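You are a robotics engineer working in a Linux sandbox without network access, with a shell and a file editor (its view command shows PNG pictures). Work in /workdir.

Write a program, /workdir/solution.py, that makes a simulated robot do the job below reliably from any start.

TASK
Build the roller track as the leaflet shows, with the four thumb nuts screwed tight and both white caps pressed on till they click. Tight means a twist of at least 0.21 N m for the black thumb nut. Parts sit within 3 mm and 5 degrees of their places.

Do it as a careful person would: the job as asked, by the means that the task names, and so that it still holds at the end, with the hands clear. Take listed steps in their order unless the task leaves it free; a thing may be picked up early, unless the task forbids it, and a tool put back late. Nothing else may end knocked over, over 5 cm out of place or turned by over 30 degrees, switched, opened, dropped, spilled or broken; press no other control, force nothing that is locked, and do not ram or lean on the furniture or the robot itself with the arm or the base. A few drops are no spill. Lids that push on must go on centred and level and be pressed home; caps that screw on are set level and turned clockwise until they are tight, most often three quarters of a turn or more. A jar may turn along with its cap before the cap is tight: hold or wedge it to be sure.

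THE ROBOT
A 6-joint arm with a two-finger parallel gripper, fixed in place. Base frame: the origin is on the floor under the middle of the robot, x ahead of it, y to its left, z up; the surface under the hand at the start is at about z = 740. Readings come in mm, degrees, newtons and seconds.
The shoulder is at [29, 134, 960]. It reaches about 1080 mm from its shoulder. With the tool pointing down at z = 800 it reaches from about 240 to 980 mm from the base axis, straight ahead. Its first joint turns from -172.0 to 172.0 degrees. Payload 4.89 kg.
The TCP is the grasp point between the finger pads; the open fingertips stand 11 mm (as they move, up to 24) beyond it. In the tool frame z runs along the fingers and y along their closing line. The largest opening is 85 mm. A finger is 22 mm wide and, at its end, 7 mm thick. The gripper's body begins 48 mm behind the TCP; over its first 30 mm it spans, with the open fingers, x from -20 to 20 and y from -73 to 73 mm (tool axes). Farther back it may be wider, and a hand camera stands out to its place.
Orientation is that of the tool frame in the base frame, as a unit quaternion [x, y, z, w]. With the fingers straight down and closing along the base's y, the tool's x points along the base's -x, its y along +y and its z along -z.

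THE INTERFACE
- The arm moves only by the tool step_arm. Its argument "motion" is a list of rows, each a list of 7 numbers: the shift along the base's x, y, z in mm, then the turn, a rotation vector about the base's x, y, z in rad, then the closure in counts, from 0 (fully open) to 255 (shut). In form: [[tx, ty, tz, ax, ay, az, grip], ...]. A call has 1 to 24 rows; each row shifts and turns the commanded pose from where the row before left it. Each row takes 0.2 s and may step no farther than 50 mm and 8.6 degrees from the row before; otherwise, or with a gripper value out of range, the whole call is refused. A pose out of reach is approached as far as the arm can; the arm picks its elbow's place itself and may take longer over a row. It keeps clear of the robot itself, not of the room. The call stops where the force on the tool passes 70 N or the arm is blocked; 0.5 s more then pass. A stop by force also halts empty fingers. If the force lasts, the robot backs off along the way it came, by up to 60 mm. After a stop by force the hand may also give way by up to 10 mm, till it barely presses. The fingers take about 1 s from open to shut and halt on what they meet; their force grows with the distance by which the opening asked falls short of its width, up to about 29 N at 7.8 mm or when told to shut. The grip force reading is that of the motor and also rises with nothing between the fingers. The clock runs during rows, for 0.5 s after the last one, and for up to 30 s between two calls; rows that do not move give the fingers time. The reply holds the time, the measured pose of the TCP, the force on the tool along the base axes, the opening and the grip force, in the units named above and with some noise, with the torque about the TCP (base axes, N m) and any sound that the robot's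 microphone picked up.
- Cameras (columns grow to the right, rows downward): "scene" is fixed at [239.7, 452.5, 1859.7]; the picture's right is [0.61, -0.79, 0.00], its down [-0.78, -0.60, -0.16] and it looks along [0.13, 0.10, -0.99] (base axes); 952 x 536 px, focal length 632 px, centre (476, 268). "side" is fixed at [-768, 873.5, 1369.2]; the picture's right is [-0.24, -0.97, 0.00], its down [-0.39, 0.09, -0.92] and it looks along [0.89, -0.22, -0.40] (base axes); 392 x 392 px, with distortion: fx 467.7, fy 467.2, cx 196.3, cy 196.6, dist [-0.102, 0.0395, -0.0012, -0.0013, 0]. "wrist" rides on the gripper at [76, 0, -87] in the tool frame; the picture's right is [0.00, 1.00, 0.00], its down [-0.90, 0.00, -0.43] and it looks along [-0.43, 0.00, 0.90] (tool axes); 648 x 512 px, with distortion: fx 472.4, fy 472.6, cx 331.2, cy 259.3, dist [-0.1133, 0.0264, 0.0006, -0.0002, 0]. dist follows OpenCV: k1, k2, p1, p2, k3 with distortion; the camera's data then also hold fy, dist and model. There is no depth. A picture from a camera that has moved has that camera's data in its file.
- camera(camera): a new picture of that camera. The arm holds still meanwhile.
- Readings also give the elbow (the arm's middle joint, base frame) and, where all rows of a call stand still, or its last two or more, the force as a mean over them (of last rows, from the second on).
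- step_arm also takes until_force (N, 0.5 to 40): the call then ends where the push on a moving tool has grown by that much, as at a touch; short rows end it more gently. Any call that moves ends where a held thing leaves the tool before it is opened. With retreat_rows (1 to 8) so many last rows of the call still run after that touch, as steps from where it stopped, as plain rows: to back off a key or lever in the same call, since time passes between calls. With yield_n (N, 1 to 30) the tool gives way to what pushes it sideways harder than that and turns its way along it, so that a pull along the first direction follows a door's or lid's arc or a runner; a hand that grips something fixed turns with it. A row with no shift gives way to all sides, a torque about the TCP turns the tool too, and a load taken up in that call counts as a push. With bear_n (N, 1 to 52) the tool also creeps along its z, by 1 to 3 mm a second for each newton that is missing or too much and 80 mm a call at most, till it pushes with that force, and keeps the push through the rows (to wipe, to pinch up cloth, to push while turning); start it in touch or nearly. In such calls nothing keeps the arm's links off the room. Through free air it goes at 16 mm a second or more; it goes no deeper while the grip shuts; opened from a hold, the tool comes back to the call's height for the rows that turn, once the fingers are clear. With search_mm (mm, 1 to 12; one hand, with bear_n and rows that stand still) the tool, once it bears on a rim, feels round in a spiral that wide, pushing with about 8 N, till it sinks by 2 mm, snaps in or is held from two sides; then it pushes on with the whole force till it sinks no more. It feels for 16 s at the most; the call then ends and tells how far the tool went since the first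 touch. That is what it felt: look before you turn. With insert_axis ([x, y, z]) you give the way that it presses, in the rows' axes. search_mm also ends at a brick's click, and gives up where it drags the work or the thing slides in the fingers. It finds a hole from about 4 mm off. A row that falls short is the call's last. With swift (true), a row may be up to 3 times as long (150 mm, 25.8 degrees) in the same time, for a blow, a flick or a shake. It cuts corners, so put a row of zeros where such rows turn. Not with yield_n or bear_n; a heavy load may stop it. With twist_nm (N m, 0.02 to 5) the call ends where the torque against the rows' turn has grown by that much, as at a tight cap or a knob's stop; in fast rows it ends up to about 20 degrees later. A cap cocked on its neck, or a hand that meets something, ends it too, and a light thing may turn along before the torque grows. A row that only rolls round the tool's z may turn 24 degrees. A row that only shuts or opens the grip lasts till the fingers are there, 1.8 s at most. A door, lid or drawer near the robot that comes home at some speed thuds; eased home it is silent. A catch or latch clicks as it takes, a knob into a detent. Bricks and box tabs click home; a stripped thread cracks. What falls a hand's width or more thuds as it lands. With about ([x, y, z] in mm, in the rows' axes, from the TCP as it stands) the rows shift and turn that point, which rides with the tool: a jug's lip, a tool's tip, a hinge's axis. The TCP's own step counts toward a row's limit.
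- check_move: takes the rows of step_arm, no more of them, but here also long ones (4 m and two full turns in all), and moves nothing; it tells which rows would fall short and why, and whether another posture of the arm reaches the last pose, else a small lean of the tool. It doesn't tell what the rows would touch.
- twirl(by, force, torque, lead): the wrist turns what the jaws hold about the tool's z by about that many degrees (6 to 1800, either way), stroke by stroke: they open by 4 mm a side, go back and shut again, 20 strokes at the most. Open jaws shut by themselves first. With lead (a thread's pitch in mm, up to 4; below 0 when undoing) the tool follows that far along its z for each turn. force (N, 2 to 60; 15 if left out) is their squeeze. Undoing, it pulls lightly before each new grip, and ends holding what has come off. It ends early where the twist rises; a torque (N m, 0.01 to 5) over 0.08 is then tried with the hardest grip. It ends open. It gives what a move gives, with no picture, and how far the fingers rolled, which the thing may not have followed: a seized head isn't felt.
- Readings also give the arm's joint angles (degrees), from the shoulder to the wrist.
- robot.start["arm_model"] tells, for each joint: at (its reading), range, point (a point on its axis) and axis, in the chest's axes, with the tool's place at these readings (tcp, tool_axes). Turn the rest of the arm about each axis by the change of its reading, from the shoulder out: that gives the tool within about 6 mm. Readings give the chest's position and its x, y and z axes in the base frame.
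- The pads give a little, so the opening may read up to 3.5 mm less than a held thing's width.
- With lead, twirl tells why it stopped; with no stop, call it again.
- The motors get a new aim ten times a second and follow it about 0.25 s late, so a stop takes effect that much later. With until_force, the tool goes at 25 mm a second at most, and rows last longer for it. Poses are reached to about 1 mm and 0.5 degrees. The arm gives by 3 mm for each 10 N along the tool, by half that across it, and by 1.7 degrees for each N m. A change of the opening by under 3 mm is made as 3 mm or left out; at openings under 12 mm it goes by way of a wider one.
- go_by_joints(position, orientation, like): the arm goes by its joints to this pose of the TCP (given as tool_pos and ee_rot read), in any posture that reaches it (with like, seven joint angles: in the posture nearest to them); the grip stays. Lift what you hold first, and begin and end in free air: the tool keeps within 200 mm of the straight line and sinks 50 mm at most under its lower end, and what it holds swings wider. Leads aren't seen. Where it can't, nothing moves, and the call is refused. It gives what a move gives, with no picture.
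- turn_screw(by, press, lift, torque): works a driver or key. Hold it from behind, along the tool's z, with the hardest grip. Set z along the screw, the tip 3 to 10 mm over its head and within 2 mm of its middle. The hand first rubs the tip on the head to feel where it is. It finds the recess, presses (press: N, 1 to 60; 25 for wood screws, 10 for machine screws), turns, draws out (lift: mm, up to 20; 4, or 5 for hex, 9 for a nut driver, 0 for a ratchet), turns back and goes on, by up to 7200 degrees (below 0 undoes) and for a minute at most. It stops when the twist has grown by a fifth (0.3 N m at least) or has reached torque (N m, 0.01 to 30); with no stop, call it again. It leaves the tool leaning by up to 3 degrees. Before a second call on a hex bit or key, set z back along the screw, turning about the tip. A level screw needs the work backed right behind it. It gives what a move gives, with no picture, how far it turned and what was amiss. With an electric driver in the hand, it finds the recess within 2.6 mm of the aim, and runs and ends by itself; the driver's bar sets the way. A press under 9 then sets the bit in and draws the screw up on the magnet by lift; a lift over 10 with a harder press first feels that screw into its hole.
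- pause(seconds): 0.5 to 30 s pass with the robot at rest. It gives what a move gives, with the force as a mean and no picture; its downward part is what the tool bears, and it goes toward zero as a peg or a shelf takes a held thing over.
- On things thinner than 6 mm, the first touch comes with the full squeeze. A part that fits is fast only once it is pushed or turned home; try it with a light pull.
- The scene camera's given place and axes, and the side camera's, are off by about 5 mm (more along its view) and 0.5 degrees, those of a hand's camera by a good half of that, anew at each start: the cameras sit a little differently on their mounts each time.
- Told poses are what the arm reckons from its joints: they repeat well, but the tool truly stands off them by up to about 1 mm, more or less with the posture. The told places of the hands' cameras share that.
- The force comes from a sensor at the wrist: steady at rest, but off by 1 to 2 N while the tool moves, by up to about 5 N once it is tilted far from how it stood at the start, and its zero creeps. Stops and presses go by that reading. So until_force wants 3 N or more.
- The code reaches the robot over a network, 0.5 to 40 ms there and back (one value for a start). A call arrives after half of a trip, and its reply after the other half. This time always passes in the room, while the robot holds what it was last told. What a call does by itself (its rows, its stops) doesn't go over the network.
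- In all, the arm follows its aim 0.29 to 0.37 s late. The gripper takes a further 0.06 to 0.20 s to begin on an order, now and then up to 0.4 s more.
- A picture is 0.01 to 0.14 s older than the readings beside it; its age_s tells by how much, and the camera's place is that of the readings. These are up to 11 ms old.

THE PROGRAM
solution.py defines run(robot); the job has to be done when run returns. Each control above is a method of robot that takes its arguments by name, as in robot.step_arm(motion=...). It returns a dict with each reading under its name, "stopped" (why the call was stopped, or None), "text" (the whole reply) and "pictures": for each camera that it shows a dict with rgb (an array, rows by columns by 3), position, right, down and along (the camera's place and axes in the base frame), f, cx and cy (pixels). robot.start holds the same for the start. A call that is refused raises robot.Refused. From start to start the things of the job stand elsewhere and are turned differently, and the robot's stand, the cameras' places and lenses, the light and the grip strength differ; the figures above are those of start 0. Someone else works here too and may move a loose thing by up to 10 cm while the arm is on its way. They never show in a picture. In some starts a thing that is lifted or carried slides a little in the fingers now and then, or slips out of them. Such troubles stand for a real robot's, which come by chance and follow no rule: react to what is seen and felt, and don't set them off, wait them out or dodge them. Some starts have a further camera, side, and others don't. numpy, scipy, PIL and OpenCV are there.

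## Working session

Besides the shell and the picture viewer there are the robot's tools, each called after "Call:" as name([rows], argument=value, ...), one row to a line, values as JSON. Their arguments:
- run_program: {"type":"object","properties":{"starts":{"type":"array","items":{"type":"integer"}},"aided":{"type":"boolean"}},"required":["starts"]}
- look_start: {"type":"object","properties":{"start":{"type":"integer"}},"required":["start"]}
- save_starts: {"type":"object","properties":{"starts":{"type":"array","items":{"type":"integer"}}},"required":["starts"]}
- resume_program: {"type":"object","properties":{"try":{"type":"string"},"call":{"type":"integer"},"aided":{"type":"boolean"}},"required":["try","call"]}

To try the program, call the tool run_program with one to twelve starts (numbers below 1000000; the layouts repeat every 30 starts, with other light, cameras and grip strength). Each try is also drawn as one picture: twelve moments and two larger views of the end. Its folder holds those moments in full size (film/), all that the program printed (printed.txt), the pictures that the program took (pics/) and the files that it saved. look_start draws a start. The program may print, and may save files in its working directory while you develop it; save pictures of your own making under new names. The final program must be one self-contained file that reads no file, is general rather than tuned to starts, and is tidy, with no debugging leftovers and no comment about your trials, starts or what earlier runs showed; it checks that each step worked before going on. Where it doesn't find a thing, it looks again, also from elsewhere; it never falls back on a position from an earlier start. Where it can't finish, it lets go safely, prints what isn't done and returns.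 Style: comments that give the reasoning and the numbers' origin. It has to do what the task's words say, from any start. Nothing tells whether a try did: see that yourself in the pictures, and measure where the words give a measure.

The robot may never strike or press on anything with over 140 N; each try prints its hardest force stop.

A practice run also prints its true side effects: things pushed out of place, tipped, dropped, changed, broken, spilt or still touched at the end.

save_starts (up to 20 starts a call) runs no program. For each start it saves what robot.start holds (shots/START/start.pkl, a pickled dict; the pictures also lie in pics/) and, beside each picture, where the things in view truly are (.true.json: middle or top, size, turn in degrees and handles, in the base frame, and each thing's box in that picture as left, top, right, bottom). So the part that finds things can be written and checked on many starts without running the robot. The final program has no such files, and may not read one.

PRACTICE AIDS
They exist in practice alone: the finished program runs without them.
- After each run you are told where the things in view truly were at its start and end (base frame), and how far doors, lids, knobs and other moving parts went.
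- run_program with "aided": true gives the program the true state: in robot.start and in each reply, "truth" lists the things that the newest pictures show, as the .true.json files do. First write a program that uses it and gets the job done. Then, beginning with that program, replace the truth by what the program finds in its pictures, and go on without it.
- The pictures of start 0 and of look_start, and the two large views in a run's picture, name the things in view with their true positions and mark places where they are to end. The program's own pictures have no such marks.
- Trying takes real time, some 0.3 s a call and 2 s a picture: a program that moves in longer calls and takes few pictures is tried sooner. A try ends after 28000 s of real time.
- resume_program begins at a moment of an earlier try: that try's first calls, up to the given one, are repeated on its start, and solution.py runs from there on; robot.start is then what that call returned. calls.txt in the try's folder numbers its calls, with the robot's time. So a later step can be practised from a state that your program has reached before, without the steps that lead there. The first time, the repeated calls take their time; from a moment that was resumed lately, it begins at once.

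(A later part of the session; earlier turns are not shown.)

```bash
cd /workdir && cat src/p6*.py
```

```text
# ---------------------------------------------------------------------------------------------
# Taking parts up and putting them down
# ---------------------------------------------------------------------------------------------

def way_out(tool):
    """The direction in which the hand comes and goes: as near to straight up as the pads allow."""
    y = tool.R[:, 1]
    return unit(Z - y * y[2])


def grasps(kind, floors, pitches=None):
    """(cost, the tool's pose in the part's frame) for the ways to hold a part. floors lists, in the
    part's frame, each way that is up while it is held, and how far the pads must keep above its foot."""
    low, high = kind.band
    line = np.linspace(low, high, 15)[:, None] * Z
    pitches = pitches or (range(-180, 180, 5) if kind.axis is Z else range(-40, 41, 10))
    for pitch, side, along, depth in itertools.product(pitches, (1, -1), kind.holds, (1, -2, -4.5)):
        z = rotation(Y * pitch) @ -Z
        if any(angle(-z, up) > STEEPEST for up, _ in floors):
            continue
        x = cross(side * Y, z)
        middle = -side * along * X
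        tip = middle + (low + high) / 2 * Z + ((high - low) / 2 + depth) * z
        for up, gap in floors * 2:
            lowest = tip @ up - 11 * abs(x @ up) - (kind.width / 2 + 5) * abs(up[1])
            tip += up * [1, 0, 1] / (1 - up[1] ** 2) * max(0, (kind.points @ up).min() + gap - lowest)
        covered = (((line + middle - tip) @ z < 0) & (np.abs((line + middle - tip) @ x) < 11)).mean()
        if covered > 0.3:
            cost = 30 * (1 - covered) + 20 * bool(along) + 5 * (1 - depth)
            yield cost, Pose(tip - tip_length(kind.width) * z, np.column_stack([x, side * Y, z]))


class Handling(Bench):
    """Goals are lists of (cost, pose) for a part; a grasp is the tool's pose in the part's frame."""

    HOVER = 45
    BERTH = 1.5                         # that the fingers keep from other things, where they can

    def __init__(self, robot):
        super().__init__(robot)
        self.failed = []                # poses of the hand in which it did not get hold of a part
        self.berth = self.BERTH

    def hand_cost(self, tool, rise):
        """What speaks against this pose of the hand, or None where it or the way to it is out of reach."""
        lean, slack = tilt(tool, -Z), 5 * bool(self.held)       # a part is never held quite as it was planned
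        poses = [tool.shifted(rise * way) for way in (0, Z, way_out(tool))]
        if lean > STEEPEST + slack or not all(self.arm.reaches(pose, slack) for pose in poses):
            return None
        roll = abs(self.arm.roll(tool))
        tried = sum(np.linalg.norm(tool.p - other.p) < 8 and np.abs(tool.R - other.R).max() < 0.2
                    for other in self.failed)
        return lean + lean ** 2 / 100 + 0.04 * roll + 0.1 * max(0, roll - 120) + 25 * tried

    def room(self, tool, part, margins):
        """The first of the margins by which the jaws can stand wider than the part on their way in.
        Once it is held there is less choice, and the fingers feel their way."""
        least = -3 if self.held else self.berth
        for margin in margins:
            if all(self.clearance(tool.shifted(h * way_out(tool)), part.kind.width + margin, part) > least
                   for h in (0, 12, 30)):
                return margin
        return None

    def best_goal(self, part, grasp, goals, rise):
        """The best of the goals for a part that is held so, with the hand's cost added, or None."""
        options = [(cost, self.hand_cost(goal @ grasp, rise), goal) for cost, goal in goals]
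        options = sorted(((cost + more, goal) for cost, more, goal in options if more is not None), key=lambda o: o[0])
        return next((option for option in options[:40] if self.room(option[1] @ grasp, part, (5,))), None)

    def plan(self, part, goals, rise, gap=3, ways=None):
        """The best (part's pose, grasp, margin) that also leads to one of the goals, or None."""
        up = goals[0][1].R[2]
        kind, options = part.kind, []
        # A hand that must lean across a block can take it askew, with wider jaws: the pads tip it square.
        for spin, skew in itertools.product(kind.alike, (0, 7, -7, 14, -14, 21, -21) if kind.axis is None else (0,)):
            pose = part.pose @ Pose(R=spin @ rotation(X * skew))
            margins = [m for m in (16, 11, 7, 4) if m >= 4 + 2 * np.ptp(kind.band) * np.sin(np.radians(abs(skew)))]
            for cost, grasp in ways or grasps(kind, [(pose.R[2], 2.2), (up, gap)]):
                more = self.hand_cost(pose @ grasp, self.HOVER)
                if more is not None:
                    cost += more + 4 * abs(skew)
                    options.append((cost, angle(-grasp.R[:, 2], up), pose, grasp, margins or [16]))
        best, placings = (np.inf, None), {}
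        for cost, least, pose, grasp, margins in sorted(options, key=lambda option: option[0] + option[1]):
            if cost + least > best[0]:
                break
            key = tuple(np.round([*grasp.p, *grasp.R[:, 0]], 1))
            if placings.get(key, True) and (margin := self.room(pose @ grasp, part, margins)):
                if key not in placings:
                    placings[key] = self.best_goal(part, grasp, goals, rise)
                if placings[key] and (total := cost + placings[key][0] + 80 / margin) < best[0]:
                    best = total, (pose, grasp, margin)
        return best[1]

    def ease(self, tool, force, way, stages):
        """Comes up to a pose against `way`, by feel and in stages, each of which mends the aim.
        Tells whether it touched something."""
        return any(self.arm.feel(tool.shifted(height * way), force, 4) for height in stages)

    def rise(self):
        """Goes up by feel, so that nothing is dragged along. Tells whether the hand came free.
        8 N is well over the weight of any part, and less than it takes to lift the plate."""
        return not self.arm.feel(self.aloft(self.arm.aim).shifted(Z), 8, 20)

    def holding(self, kind):
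        return -4.5 < self.arm.opening - kind.width < 2      # the pads give by up to 3.5

    def take(self, part, pose, grasp, margin):
        """Grips the part and lifts it."""
        arm, kind, tool = self.arm, part.kind, pose @ grasp
        way = way_out(tool)
        self.travel(tool.shifted(self.HOVER * way))
        view = arm.picture(self.mount)
        there = squared(kind, pose) if kind.axis is X else part.pose
        if likeliest(kind, [fit(kind, there, [view], (1,) * 6, NARROW)], [view])[0] < 0.45:
            self.failed.append(tool)
            raise Trouble(f"the {kind.name} is no longer where it was")
        arm.grip(kind.width + margin)
        blocked = self.ease(tool, 6, way, (20, 8, 0)) and way @ (arm.at.p - tool.p) > 2.5
        if not blocked:
            arm.grip(0)
        if blocked or not self.holding(kind):
            self.failed.append(tool)
            self.let_go(kind, margin)
            raise Trouble(f"the fingers did not get round the {kind.name}")
        # The pads turn the part square to them and bring it to their middle.
        held = arm.at.inv() @ pose
        held = held.turned(swing(held.R[:, 1], grasp.R[1]), held(grasp.p * [1, 0, 0]))
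        part.pose, self.held, self.grasp = pose, part, held.shifted(-held(grasp.p * [1, 0, 0])[1] * Y)
        if not self.rise():
            self.failed.append(tool)
            raise Trouble(f"the {kind.name} is caught on something")

    def has_slid(self):
        """Looks how the part sits in the fingers, and notes a change. A block can slide and turn in the
        plane of the pads. A round part hangs from its middle, so it only slides down; of the shiny
        roller one picture can't tell that, and it is left to be felt."""
        kind, view = self.held.kind, self.arm.picture(self.mount)
        spread = (0.01 if kind is BAR else 8, 0.3, 8, 0.2, 10, 0.1)     # a bar shows no mark along its length
        if kind.axis is not None:
            spread = (0.01, 0.3, 8, 0.01, 0.01, 0.01)
        guess = view.tool @ self.grasp
        agreement, pose = likeliest(kind, [fit(kind, guess, [view], spread, r) for r in (NARROW, WIDE)], [view])
        if agreement < 0.3 or not self.holding(kind):
            raise Trouble(f"the {kind.name} is not in the fingers as it should be")
        slid = np.linalg.norm(pose(kind.corners) - guess(kind.corners), axis=1).max()
        if slid > 1.8 and kind is not ROLLER:       # a picture is good to about 0.5
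            self.grasp = view.tool.inv() @ pose
            return True
        return False

    def release(self, kind, margin):
        if self.held:
            self.held.pose, self.held = self.arm.at @ self.grasp, None
        self.arm.grip(kind.width + margin)

    def let_go(self, kind, margin=7):
        """Opens just enough and withdraws."""
        self.release(kind, margin)
        if self.arm.feel(self.arm.aim.shifted(25 * way_out(self.arm.aim)), 8, 10):
            raise Trouble(f"the fingers did not come off the {kind.name}")

    def bring(self, goals, rise):
        """Carries the held part to `rise` over the best goal and looks at it again.
        Gives that goal, and the tool's pose for it."""
        for _ in range(3):
            option = self.best_goal(self.held, self.grasp.inv(), goals, rise)
            if option is None:
                raise Trouble(f"the {self.held.kind.name} can't be brought to its place as it is held")
            goal = option[1]
            self.travel((goal @ self.grasp.inv()).shifted(rise * Z))
            if not self.has_slid():
                break
        return goal, goal @ self.grasp.inv()

    def spots(self, part, count):
        """Upright poses on the mat, near the part and the robot and with room all round."""
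        kind = part.kind
        grid = box(np.arange(-410, 200, 15), np.arange(-205, 100, 15), [MAT_Z + kind.half[2]])
        places, found = self.table(grid), []
        for yaw in (0,) if kind.axis is Z else (0, 90):
            skin = grid[:, None] + fill(kind.corners, 25) @ rotation(Z * yaw).T
            room = np.min([box_distance(self.table(skin), *solid) for solid in self.obstacles(part)[2:]], (0, 2))
            edge = np.minimum(skin[..., :2] - [MAT_X[0], MAT_Y[0]], [MAT_X[1], MAT_Y[1]] - skin[..., :2]).min((1, 2))
            costs = (0.02 * np.linalg.norm(places - part.pose.p, axis=1) + 0.3 * np.maximum(60 - room, 0)
                     + 0.3 * np.maximum(40 - edge, 0) + 0.03 * np.linalg.norm(places - self.arm.hub, axis=1))
            found += [(cost, Pose(place, self.table.R @ rotation(Z * yaw)))
                      for cost, place, free in zip(costs, places, (room > 15) & (edge > 3)) if free]
        chosen = []
        for cost, pose in sorted(found, key=lambda spot: spot[0]):
            if len(chosen) < count and all(np.linalg.norm(pose.p - other.p) > 40 for _, other in chosen):
                chosen.append((cost, pose))
        return chosen

    def shift(self, part, goals, gap):
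        """Sets a part down on one of the goals on the mat, still holding it. Tells whether there was a way."""
        plan = goals and self.plan(part, goals, 30, gap)
        if plan:
            self.take(part, *plan)
            self.ease(self.bring(goals, 30)[1], 3.5, Z, (12, 3, -2))
        return bool(plan)

    def topple(self, part):
        """Turns a block on to its next face. The pads can't get under it, so it is taken by its top
        5 mm and stood on one edge at 45 degrees. The jaws loosen, and as the hand draws away along
        the arc of the block's upper edge, the upper pad tips it over."""
        kind, (_, y, z) = part.kind, part.pose.R.T
        on_side = abs(y[2]) > abs(z[2])
        up, fall = (np.sign(y[2]) * y, -z) if on_side else (-z, y)
        length, width, height = 2 * kind.half[[0, 2, 1] if on_side else [0, 1, 2]]
        lying = Kind(kind.name, kind.colour, 1, (length, width, height), band=(height / 2 - 4.5, height / 2), lies=[],
                     alike=turns(Z, 0) if on_side and kind is RAIL else END_FOR_END)
        stand_in = Part(lying, Pose(part.pose.p, axes(cross(fall, up), up)))
        roll = rotation(X * -45)        # its top goes towards its +y
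        lift = -(lying.corners @ roll[2]).min() - kind.half[2]
        goals = [(cost, spot @ Pose(lift * Z, end @ roll))
                 for cost, spot in self.spots(part, 12) for end in END_FOR_END]
        self.parts[self.parts.index(part)] = stand_in
        try:
            if not self.shift(stand_in, goals, -np.inf):
                return False
            self.release(lying, 4)
            ahead, radius = level(stand_in.pose.R[:, 1]), np.hypot(width, height)
            # The upper edge's angles from the vertical, on to 30 degrees past the tipping point.
            arc = np.radians(np.linspace(45 - np.degrees(np.arctan2(width, height)), 30, 6))
            path = np.outer(np.sin(arc), ahead) + np.outer(np.cos(np.minimum(arc, 0)), Z)
            poses = [self.arm.aim.shifted(radius * (point - path[0])) for point in path[1:]]
            self.arm.send(self.arm.rows(poses + [poses[-1].shifted(10 * (ahead + Z))], 4), until_force=10)
            self.let_go(lying, 8)
            return True
        finally:
            self.parts[self.parts.index(stand_in)] = part
            part.pose = stand_in.pose

    def restage(self, part):
        """Brings a part a step nearer to standing upright and handy on the mat, if there is a way. A turn about
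        the closing line is limited to some 120 degrees, so one that is upside down goes by way of its side."""
        kind = part.kind
        if kind.axis is None and tilt(part.pose) > 45:
            return self.topple(part)
        spots = self.spots(part, 3)
        upright = [Pose(R=spin) for spin in (kind.alike if kind.axis is Z else END_FOR_END)]
        # On its side, its top is to point across or towards the robot, from where it is then taken.
        on_side = [Pose(Z * (kind.half[0] - kind.half[2]), R)
                   for R in both(turns(Y, -90), turns(Z, *range(0, 181, 30)))]
        # Where the leaning pads' corners would meet the mat first, the part is let go just above it.
        for lies, fall in itertools.product([upright, on_side] if kind.axis is Z else [upright], (0, 6)):
            goals = [(cost, (spot @ lie).shifted(fall * Z)) for cost, spot in spots for lie in lies]
            if self.shift(part, goals, 2.2 - fall):
                self.let_go(kind)
                return True
        return False

    def fetch(self, kind, goals, rise, ways=None):
        """Finds a loose part and takes it so that it can be brought to one of the goals. Where none
        can be had, the table is looked at from other sides, and the fingers make do with less room."""
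        headings, self.berth = [0, 25, -25], self.BERTH
        for _ in range(7):
            awkward = []
            for part in self.loose(kind):
                plan = tilt(part.pose) < (8 if kind.axis is Z else 45) and self.plan(part, goals, rise, 3, ways)
                if plan:
                    self.take(part, *plan)
                    return part
                awkward.append(part)
                if self.on_plate(part):
                    break
            if not any(map(self.restage, awkward)):
                if not headings:
                    break
                self.survey(self.overview(headings.pop(0)))
                self.berth -= 1.5 * bool(awkward)
        raise Trouble(f"there is no {kind.name} that can be taken")

    def recover(self):
        """After trouble: what is still in the fingers goes back where it lay, unless it is caught,
        and the hand gets clear. Anything may have moved, so all is looked at anew."""
        arm, part = self.arm, self.held
        self.stale = True
        arm.rest()
        if part and not self.holding(part.kind):
            under = arm.at @ self.grasp
            self.lost = Part(part.kind, Pose(self.ground(under.p) + part.kind.half[2] * Z, axes(under.R[:, 0], Z)))
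            self.held = None
        elif part:
            if self.rise():
                tool = part.pose @ self.grasp.inv()
                self.travel(tool.shifted(40 * Z))
                self.ease(tool, 4, Z, (12, 0))
            self.let_go(part.kind)
        if not self.rise():
            arm.grip(min(85, arm.opening + 12))
            if not self.rise():
                raise Trouble("the hand is caught")
        self.follow_plate()
```

```bash
cd /workdir && cat src/p7*.py; cat L F; cat dev/driver.py
```

```text
# ---------------------------------------------------------------------------------------------
# The leaflet's steps
# ---------------------------------------------------------------------------------------------

def seat(x, y, z, yaw=0):
    """A part's place in the plate's frame."""
    return Pose((x, y, z), rotation(Z * yaw))


class Job(Handling):
    """Each kind of part has a way to be put on, which gives the part, and a way to be finished and checked."""

    LEAD = 1.25                         # M8
    RUN_DOWN = 2180                     # degrees: a nut set on its stud has 7.6 mm to go
    TIGHT = 0.21

    def press(self, point, force):
        """Presses down on a point with the shut fingertips. Gives how far above it they ended."""
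        arm, tool = self.arm, self.fingertip(point)
        self.travel(self.aloft(tool))
        arm.grip(0)
        if arm.feel(tool.shifted(-4 * Z), 4):
            arm.bear(force)
        left = arm.at.p[2] - tool.p[2]
        arm.send([np.r_[10 * Z, 0, 0, 0]] * 3 + [np.zeros(6)] * 2)      # pressing, the aim lies up to 20 under the tool
        arm.aim = arm.at
        return left

    def occupant(self, kind, place):
        """The pose of a part of this kind that is seen in its place or on its way into it, or None."""
        views = self.close_views(kind, place)
        heights = (0, 15, 30, 45) if kind.axis is None else (0, 7)
        agreement, pose = measure(kind, [place.shifted(height * Z) for height in heights], views)
        agreement, pose = likeliest(kind, [pose, fit(kind, place, views, FREE, NARROW)], views)
        pose = squared(kind, pose)
        ends = (place.inv() @ pose)(np.outer((1, -1), kind.half * X) * (kind.axis is not Z))
        beside = np.abs(ends[:, :2] - np.outer((1, -1), kind.half[:2] * [kind.axis is not Z, 0])).max()
        return pose if agreement > 0.5 and beside < 3 and tilt(pose) < 20 and -4 < ends[:, 2].min() < 50 else None

    # Rails, guide bars and the end stop go down over two posts; rollers into two notches.

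    def sink(self, tool, short, force):
        """Brings the held part down to a pose. Only where it sticks more than `short` above that does
        the hand feel round; at the bottom that would just drag the plate."""
        for attempt in range(5):
            if attempt < 2:
                self.arm.feel(tool.shifted(-3 * Z), 4, 2.5)
            else:
                self.arm.bear(force, search=4)
            if self.arm.at.p[2] - tool.p[2] < short:
                break

    def put_block(self, kind, place):
        drop = (PIN_TOP if kind is STOP else STUD_TOP) - (self.plate.inv()(place.p)[2] - kind.half[2])
        # Where the upright hand can't reach, the part is leaned towards the robot. Its holes, 1.4
        # wider than the posts, then take only the posts' ends, and it slides the rest of the way.
        entry = place.shifted(drop * Z)
        goals = [(3 * lean, entry.turned(rotation(self.plate.R[:, 0] * lean), entry(-kind.half[2] * Z)) @ Pose(R=spin))
                 for lean in ([0] if kind is STOP else [0, *range(3, 16)]) for spin in kind.alike]
        part = self.fetch(kind, goals, 15)
        goal, tool = self.bring(goals, 15)
        self.ease(tool, 5, Z, (8, 3))
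        if tilt(goal) > 1:
            self.peck(tool)
        else:
            self.sink(tool.shifted(-drop * Z), 5, 10)
        if tool.p[2] - self.arm.at.p[2] < 4.5:
            raise Trouble(f"the {kind.name} did not find the posts")
        self.let_go(kind, 10)
        return part

    def peck(self, tool):
        """Tries for the posts with light touches, 1.5 apart as that is how far the holes' chamfers
        reach. A firm push would wedge a leaning part."""
        for offset in sorted(box((0, 1.5, -1.5), (0, 1.5, -1.5, 3, -3), [0]), key=np.linalg.norm):
            over = tool.shifted(self.plate.R @ offset)
            self.arm.move(over.shifted(4 * Z))
            self.arm.feel(over.shifted(-10 * Z), 3.5, 1.5)
            if tool.p[2] - self.arm.at.p[2] > 4.5:
                return
            self.arm.move(over.shifted(4 * Z))

    def put_roller(self, _, place):
        goals = [(0, place @ Pose(R=spin)) for spin in END_FOR_END]
        part = self.fetch(ROLLER, goals, 35)
        _, tool = self.bring(goals, 35)
        self.ease(tool, 4, Z, (28, 20))
        self.sink(tool, 3, 6)
        if self.arm.at.p[2] - tool.p[2] > 7:        # the notches are 12 deep
            raise Trouble("the roller did not sink into its notches")
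        self.let_go(ROLLER)
        return part

    def settle(self, part, place):
        """Sees that a part is down in its place. A block that has stuck is pressed on its higher end."""
        kind = part.kind
        for _ in range(4):
            part.pose = self.occupant(kind, place)
            if part.pose is None:
                part.pose = place
                break
            ends = part.pose(np.outer((1, -1), X * (kind.half[0] - 35)))
            high = ends[ends[:, 2].argmax()]
            if high[2] - place.p[2] < (4 if kind is ROLLER else 2):
                return
            if kind is ROLLER or self.press(np.r_[high[:2], place.p[2] + kind.half[2]], 12) > high[2] - place.p[2] + 4:
                break
        raise Trouble(f"the {kind.name} is not down in its place")

    # Thumb nuts

    def stroke(self, place):
        """A grasp of a nut, and the yaws through which it can turn it clockwise. The hand stands
        upright where it reaches; else it leans, and swings round the stud like a spanner."""
        options, nut = [], next((part for part in self.parts if part.is_same(Part(NUT, place))), None)
        for pitch in (0, 15, 25, 32):
            for _, grasp in sorted(grasps(NUT, [(Z, 3)], [pitch]), key=lambda way: way[0])[:2]:
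                runs = [[]]
                for yaw in range(360, -360, -8):
                    tool = place @ Pose(R=rotation(Z * yaw)) @ grasp
                    if self.hand_cost(tool, 30) is not None and self.clearance(tool, NUT.width + 9, nut) > 1.5:
                        runs[-1].append(yaw)
                    else:
                        runs.append([])
                options.append((grasp, max(runs, key=len)))
            grasp, yaws = max(options, key=lambda option: len(option[1]))
            if len(yaws) > 12:
                break
        if len(yaws) < 5:
            raise Trouble("the hand can't turn a nut on this stud")
        return grasp, yaws

    def put_nut(self, _, place):
        grasp, yaws = self.stroke(place)
        goals = [(0, place @ Pose(R=rotation(Z * yaws[0])))]
        part = self.fetch(NUT, goals, 30, [(0, grasp)])
        _, tool = self.bring(goals, 30)
        if not self.ease(tool, 5, Z, (20, 12)) and not self.arm.feel(tool, 5, 1.5):
            raise Trouble("the nut did not meet its stud")
        self.release(NUT, 9)            # the stud has centred the nut, so its pose now shows the stud's true axis
        return part

    def screw(self, part, place):
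        arm = self.arm
        grasp, yaws = self.stroke(place)
        axis, top = part.pose.p[:2], place.p[2] + self.LEAD * self.RUN_DOWN / 360

        def at(yaw, more=0):
            z = max(place.p[2], top - self.LEAD * (part.turned + more) / 360)
            return Pose([*axis, z], place.R @ rotation(Z * yaw)) @ grasp

        def go_back(yaw):
            arm.grip(NUT.width + 9)
            arm.move(*[at(back) for back in yaws[::-1] if back > yaw or back == yaws[0]])

        if np.linalg.norm(arm.at.p - at(yaws[0]).p) > 10:
            self.travel(at(yaws[0]).shifted(30 * Z))
            arm.grip(NUT.width + 9)
            if self.ease(at(yaws[0]), 5, Z, (15, 5, 0)):
                raise Trouble("the fingers did not get round the nut on its stud")
        yaw, tries = yaws[0], 0
        while part.turned < self.RUN_DOWN + 720:
            go_back(yaw)
            arm.grip(0)
            if not self.holding(NUT):
                part.mounted = False
                self.let_go(NUT, 9)
                raise Trouble("the nut is not on its stud")
            near = part.turned + yaws[0] - yaws[-1] > self.RUN_DOWN - 200
            arm.send(arm.rows([at(yaw, yaws[0] - yaw) for yaw in yaws[1:]], 10), twist_nm=0.15 if near else 0.3)
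            stiff = bool(arm.stopped)
            yaw = min(range(yaws[-1], yaws[0] + 1), key=lambda yaw: np.linalg.norm(at(yaw).R - arm.at.R))
            part.turned += yaws[0] - yaw
            if not part.mounted and (part.turned > 500 or stiff):
                if not arm.feel(arm.aim.shifted(4 * Z), 4, 1):
                    arm.feel(arm.aim.shifted(-6 * Z), 4, 1)
                    self.let_go(NUT, 9)
                    raise Trouble("the nut has not caught its thread")
                part.mounted = True
            if stiff or part.turned > self.RUN_DOWN + 100:
                go_back(yaw)
                twist, yaw = self.tighten(at, yaws)
                tries += twist > 0.1
                if twist > self.TIGHT + (0.04 if tries < 8 else 0.01):      # the sensor's noise is 0.02
                    self.let_go(NUT, 9)
                    if part.turned < self.RUN_DOWN - 400:
                        raise Trouble("the nut is stuck above the guide bar")
                    return
                part.turned += yaws[0] - yaw
        self.let_go(NUT, 9)
        raise Trouble("the nut does not get tight")

    def tighten(self, at, yaws):
        """Turns on in small steps till the twist is well over what is asked, or the pads have slid
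        over a corner of the nut, which is all that they can give. No stop by torque is used, as the
        hand springs back after one. Gives the greatest twist and the yaw reached, with the jaws open."""
        arm, axis = self.arm, (at(0).p + at(180).p) / 2

        def moment():
            return (arm.torque + cross((arm.at.p - axis) / 1000, arm.force))[2]

        zero = moment()
        arm.grip(0)
        steps, twists = np.arange(yaws[0] - 3, max(yaws[0] - 45, yaws[-1]), -3), []
        for yaw in steps:
            arm.send(arm.rows([at(yaw)], 10) + [np.zeros(6)] * 2)
            twists.append(moment())
            if twists[-1] - zero > 0.33:
                break
        arm.grip(NUT.width + 9)
        # The sensor's zero changes with the hand's turn, so it is taken before and after.
        return max(twists - np.linspace(zero, moment(), len(twists) + 1)[1:]), yaw

    # Caps

    def put_cap(self, _, place):
        arm = self.arm
        goals = [(0, place @ Pose(R=spin)) for spin in CAP.alike]
        part = self.fetch(CAP, goals, 30)
        _, tool = self.bring(goals, 30)
        self.ease(tool, 5, Z, (20, 12))
        arm.sounds.clear()
        arm.bear(10, search=3)
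        if arm.at.p[2] - tool.p[2] > 7.5:
            raise Trouble("the cap did not find its pin")
        self.let_go(CAP)
        return part

    def click(self, part, place):
        """The pads slide at some 13 N and a push fit may want 24, so the fingertips press the cap home."""
        for force in (30, 40):
            left = self.press(place(CAP.half[2] * Z), force)
            if self.arm.sounds:
                break
        if abs(left) > 2:
            raise Trouble("the cap is not down on the end stop")

    # The whole

    def steps(self):
        """(name, kind, seat) in the leaflet's order. The rails' notches open towards each other."""
        sides = ((1, "far"), (-1, "near"))
        return ([(f"{name} rail", RAIL, seat(0, side * STUD_Y, 12, 90 + 90 * side)) for side, name in sides]
                + [(f"roller {i + 1}", ROLLER, seat(x, 0, 16, 90)) for i, x in enumerate(NOTCHES)]
                + [(f"{name} guide bar", BAR, seat(0, side * STUD_Y, 32)) for side, name in sides]
                + [(f"thumb nut {i + 1}", NUT, seat(x * STUD_X, y * STUD_Y, 48))
                   for i, (x, y) in enumerate(((-1, -1), (1, -1), (1, 1), (-1, 1)))]
                + [("end stop", STOP, seat(STUD_X, 0, 23, 90))]
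                + [(f"{name} cap", CAP, seat(STUD_X, side * PIN_Y, 54.5)) for side, name in sides])

    def mount_part(self, name, kind, where):
        """One step, tried till it has worked. A part that has slipped may have fallen into its
        place, so after trouble that is looked at first."""
        put = {ROLLER: self.put_roller, NUT: self.put_nut, CAP: self.put_cap}.get(kind, self.put_block)
        finish = {NUT: self.screw, CAP: self.click}.get(kind, self.settle)
        part, troubled = None, False
        for _ in range(8):
            try:
                if troubled:
                    self.recover()
                if troubled and not (part and part.mounted):
                    pose = self.occupant(kind, self.plate @ where)
                    part = pose and Part(kind, pose)
                    if part:
                        self.parts, self.lost = [other for other in self.parts if other.mounted] + [part], None
                part = part or put(kind, self.plate @ where)
                finish(part, self.plate @ where)
                part.pose, part.mounted = self.plate @ where, True
                self.follow_plate()
                return
            except TROUBLES as trouble:
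                print(f"{name}: {trouble}")
                troubled = True
        raise Trouble(f"the {name} could not be fitted")


def run(robot):
    job = Job(robot)
    steps = job.steps()
    try:
        job.survey(job.find_plate())
        while steps:
            job.mount_part(*steps[0])
            steps.pop(0)
        print("The roller track is built.")
    except TROUBLES as trouble:
        print(f"Stopped, as {trouble}. Not done: {', '.join(name for name, _, _ in steps)}.")
        if job.plate is not None:
            with contextlib.suppress(*TROUBLES):
                job.recover()
#!/bin/bash
# latest run's log for a start
d=$(ls -d /workdir/runs/*_start${1:-*} | tail -1); echo $d >&2; cat $d/log.txt
#!/bin/bash
# filtered log: F START FROM_PATTERN [LINES]
/workdir/L $1 2>/dev/null | awk -v p="$2" '$0~p{f=1} f' | grep -v "^   #.* [0-9]*  at.*op 85" | grep -v "^     [M] " | sed 's/; the commanded pose is now the measured one//; s/until_force/uf/; s/, .foot_top_z.*//' | cut -c1-${W:-190} | head -${3:-60}
import sys; sys.path.insert(0,'/workdir/dev')
from harness import *
def run(robot):
    job=begin(robot)
    job.survey(job.find_plate()); checkpoint(job,'survey')
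    drive(job)
    snap(job,'end')
```

```bash
cd /workdir && ./build dev && cat dev/harness.py | head -150
```

```text
7 solution.py
"""Development only: logs calls and fits, saves overlays and checkpoints."""
import sys; sys.path.insert(0,'/workdir/dev')
import util
from util import *
import traceback, copy, inspect as _inspect
LOG=open('log.txt','w',buffering=1)
T0=time.time()
STATE={'n':0,'job':None,'t':0,'img':0}
def log(*a): print(*a,file=LOG)
def say(*a): print(*a); log('!!!',*a)
util.print=say
def loc(p):
    j=STATE['job']; return j.table.inv()(p) if j is not None and j.table is not None else np.array(p)
def ploc(pose):
    j=STATE['job']; q=j.table.inv()@pose; return f'{q.p} {rotation_vector(q.R)}'
def short(t): return t.replace("the force on the tool changed by as much as was asked; the commanded pose now lies on the row's line, as far along as the tool got",'FORCE')[:500]
class Spy:
    def __init__(s,robot): s._r=robot; s.start=robot.start; s.Refused=robot.Refused
    def __getattr__(s,name):
        f=getattr(s._r,name)
        def call(**kw):
            r=f(**kw); STATE['n']+=1
            if 'tool_pos' in r:
                STATE['t']=r.get('clock',0); STATE['last']=r
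                o={k:v for k,v in kw.items() if k not in('motion','insert_axis')}
                j=STATE['job']; R=j.table.R if j is not None and j.table is not None else np.eye(3)
                extra=[l for l in r['text'].split('\n') if not l.startswith(('clock','tool_pos','ee_rot','ft_','opening','grip_force','joint angles','elbow','chest','joints allow','mean force'))]
                log(f"   #{STATE['n']} t{r['clock']:.0f}/{time.time()-T0:.0f} {name if name!='step_arm' else len(kw['motion'])} {o or ''} at {loc(r['tool_pos']).round(1)} F {(np.array(r.get('mean force',r['ft_force']))@R).round(1)} T {(np.array(r['ft_torque'])@R)} op {r['opening']}/{r['grip_force']:.0f} {short(' | '.join(extra))}")
            elif name=='camera' and kw['camera']=='wrist':
                STATE['pic']=STATE['n']; STATE['truth']=r.get('truth')
            return r
        return call
def dump(tag,kind,pose,views):
    STATE['img']+=1; os.makedirs('fits',exist_ok=True)
    ims=[overlay(v,kind,pose,420,half=min(330,np.ptp(v.project(pose(kind.points)),axis=0).max()/2+25)) for v in views[:4]]
    save(f"fits/{STATE['n']:04d}_{tag}.jpg",ims,len(ims))
def true_line(kind,ref):
    if STATE.get('truth'):
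        T=STATE['truth']; T=T['things'] if isinstance(T,dict) else T
        c=[t for t in T if kind.name in json.dumps(t)]
        if c:
            t=min(c,key=lambda t:np.linalg.norm(np.array(t['centre'])-ref.p))
            log('    TRUE-est (own axes)',ref.inv()(t['centre']).round(1),{k:v for k,v in t.items() if k not in('centre','box','name','size')})
_lk=util.likeliest
def likeliest_(kind,poses,views):
    poses=list(poses); sc,pose=_lk(kind,poses,views); fr=sys._getframe(1); who=fr.f_code.co_name
    if who=='measure': who=sys._getframe(2).f_code.co_name
    d=''
    ref=fr.f_locals.get('guess') if who=='has_slid' else fr.f_locals.get('there') if who=='take' else None
    if who=='glance': ref=STATE['job'].plate
    if ref is not None: e=ref.inv()@pose; d=f'd={e.p} {rotation_vector(e.R)}'
    log(f'  fit[{who}] {kind.name} {sc:.2f} {ploc(pose)} {d}'); dump(who,kind,pose,views)
    if kind is not BASE: true_line(kind,ref if who=='has_slid' else pose)
    return sc,pose
util.likeliest=likeliest_
def trace(cls,name,after=None):
    f=getattr(cls,name,None)
    if f is None: return
    def g(self,*a,**k):
        t0=time.time(); log(f'> {name}',*[getattr(x,'name',None) or (x.kind.name if isinstance(x,Part) else x if isinstance(x,(int,float,str)) else '') for x in a])
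        try: r=f(self,*a,**k)
        except Trouble as e: log(f'! {name}: {e}'); raise
        if after: log(f'< {name} [{time.time()-t0:.1f}s]',after(self,r,*a))
        return r
    setattr(cls,name,g)
trace(Bench,'find_plate',lambda s,r:f'{s.plate.p@rotation(-45*Z)} {rotation_vector(s.plate.R)} mount {s.mount.p} {rotation_vector(s.mount.R)}')
trace(Bench,'follow_plate',lambda s,r:ploc(s.plate))
trace(Bench,'inspect',lambda s,r,p:f'{r} {ploc(p.pose)}')
trace(Bench,'survey',lambda s,r,*a:'\n'+'\n'.join(f"     {'?' if p in s.doubtful else 'M' if p.mounted else ' '} {p.kind.name} {ploc(p.pose)}" for p in s.parts+s.doubtful))
trace(Handling,'plan',lambda s,r,*a: None if r is None else f'tool {loc((r[0]@r[1]).p)} tilt {tilt(r[0]@r[1],-Z):.0f} roll {s.arm.roll(r[0]@r[1]):.0f} pitch {tilt(r[1],-Z):.0f} grasp {r[1].p} margin {r[2]}')
for n in ('take','bring','let_go','restage','topple','recover','nudge'): trace(Handling,n)
for n in ('settle','peck','screw','click'): trace(Job,n)
trace(Job,'occupant',lambda s,r,*a:r and ploc(r))
trace(Job,'press',lambda s,r,*a:r); trace(Job,'tighten',lambda s,r,*a:r); trace(Job,'stroke',lambda s,r,*a:(tilt(r[0],-Z),r[1][0],r[1][-1]))
def drive(job,first=0,last=99,only=None):
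    try:
        for i,(name,kind,where) in enumerate(job.steps()):
            if (i in only if only else first<=i<=last):
                log('##### STEP',i,name); job.mount_part(name,kind,where); checkpoint(job,str(i))
        print('all done')
    except Exception as e:
        log(traceback.format_exc()); print('FAILED',repr(e))
def checkpoint(job,name):
    P=lambda p:(p.p,p.R); ix=lambda k:KINDS.index(k)
    d=dict(n=STATE['n'],plate=P(job.plate),table=P(job.table),bias=P(job.bias),mount=P(job.mount),closure=job.arm.closure,aim=P(job.arm.aim),hub=job.arm.hub,stale=job.stale,
        parts=[(ix(p.kind),P(p.pose),p.mounted,p is job.held) for p in job.parts],doubtful=[(ix(p.kind),P(p.pose)) for p in job.doubtful],grasp=job.grasp and P(job.grasp),last={k:v for k,v in STATE['last'].items() if k!='pictures'})
    pickle.dump(d,open(f'cp_{name}.pk','wb')); log(f"=== checkpoint {name} after call {STATE['n']}")
def restore(robot,f,cls=None):
    d=pickle.load(open(f,'rb')); spy=Spy(robot); STATE['last']=d['last']
    spy.start={**d['last'],'chest position':np.zeros(3),'arm_model':{'point':[d['hub']]}}
    job=(cls or Job)(spy); STATE['job']=job; STATE['n']=d['n']
    job.plate,job.mount=Pose(*d['plate']),Pose(*d['mount']); job.arm.closure=d['closure']; job.arm.aim=Pose(*d['aim'])
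    job.table=Pose(*d.get('table',d['plate'])); job.bias=Pose(*d['bias']) if 'bias' in d else Pose(); job.stale=d.get('stale',False)
    for k,p,m,h in d['parts']:
        part=Part(KINDS[k],Pose(*p)); part.mounted=m; job.parts.append(part)
        if h: job.held=part
    job.doubtful=[Part(KINDS[k],Pose(*p)) for k,p in d['doubtful']]; job.grasp=d['grasp'] and Pose(*d['grasp'])
    return job
def begin(robot):
    job=Job(Spy(robot)); STATE['job']=job; return job
def snap(job,name,cam='scene'):
    cv2.imwrite(name+'.png',job.robot.camera(camera=cam)['pictures'][cam]['rgb'][...,::-1])
```

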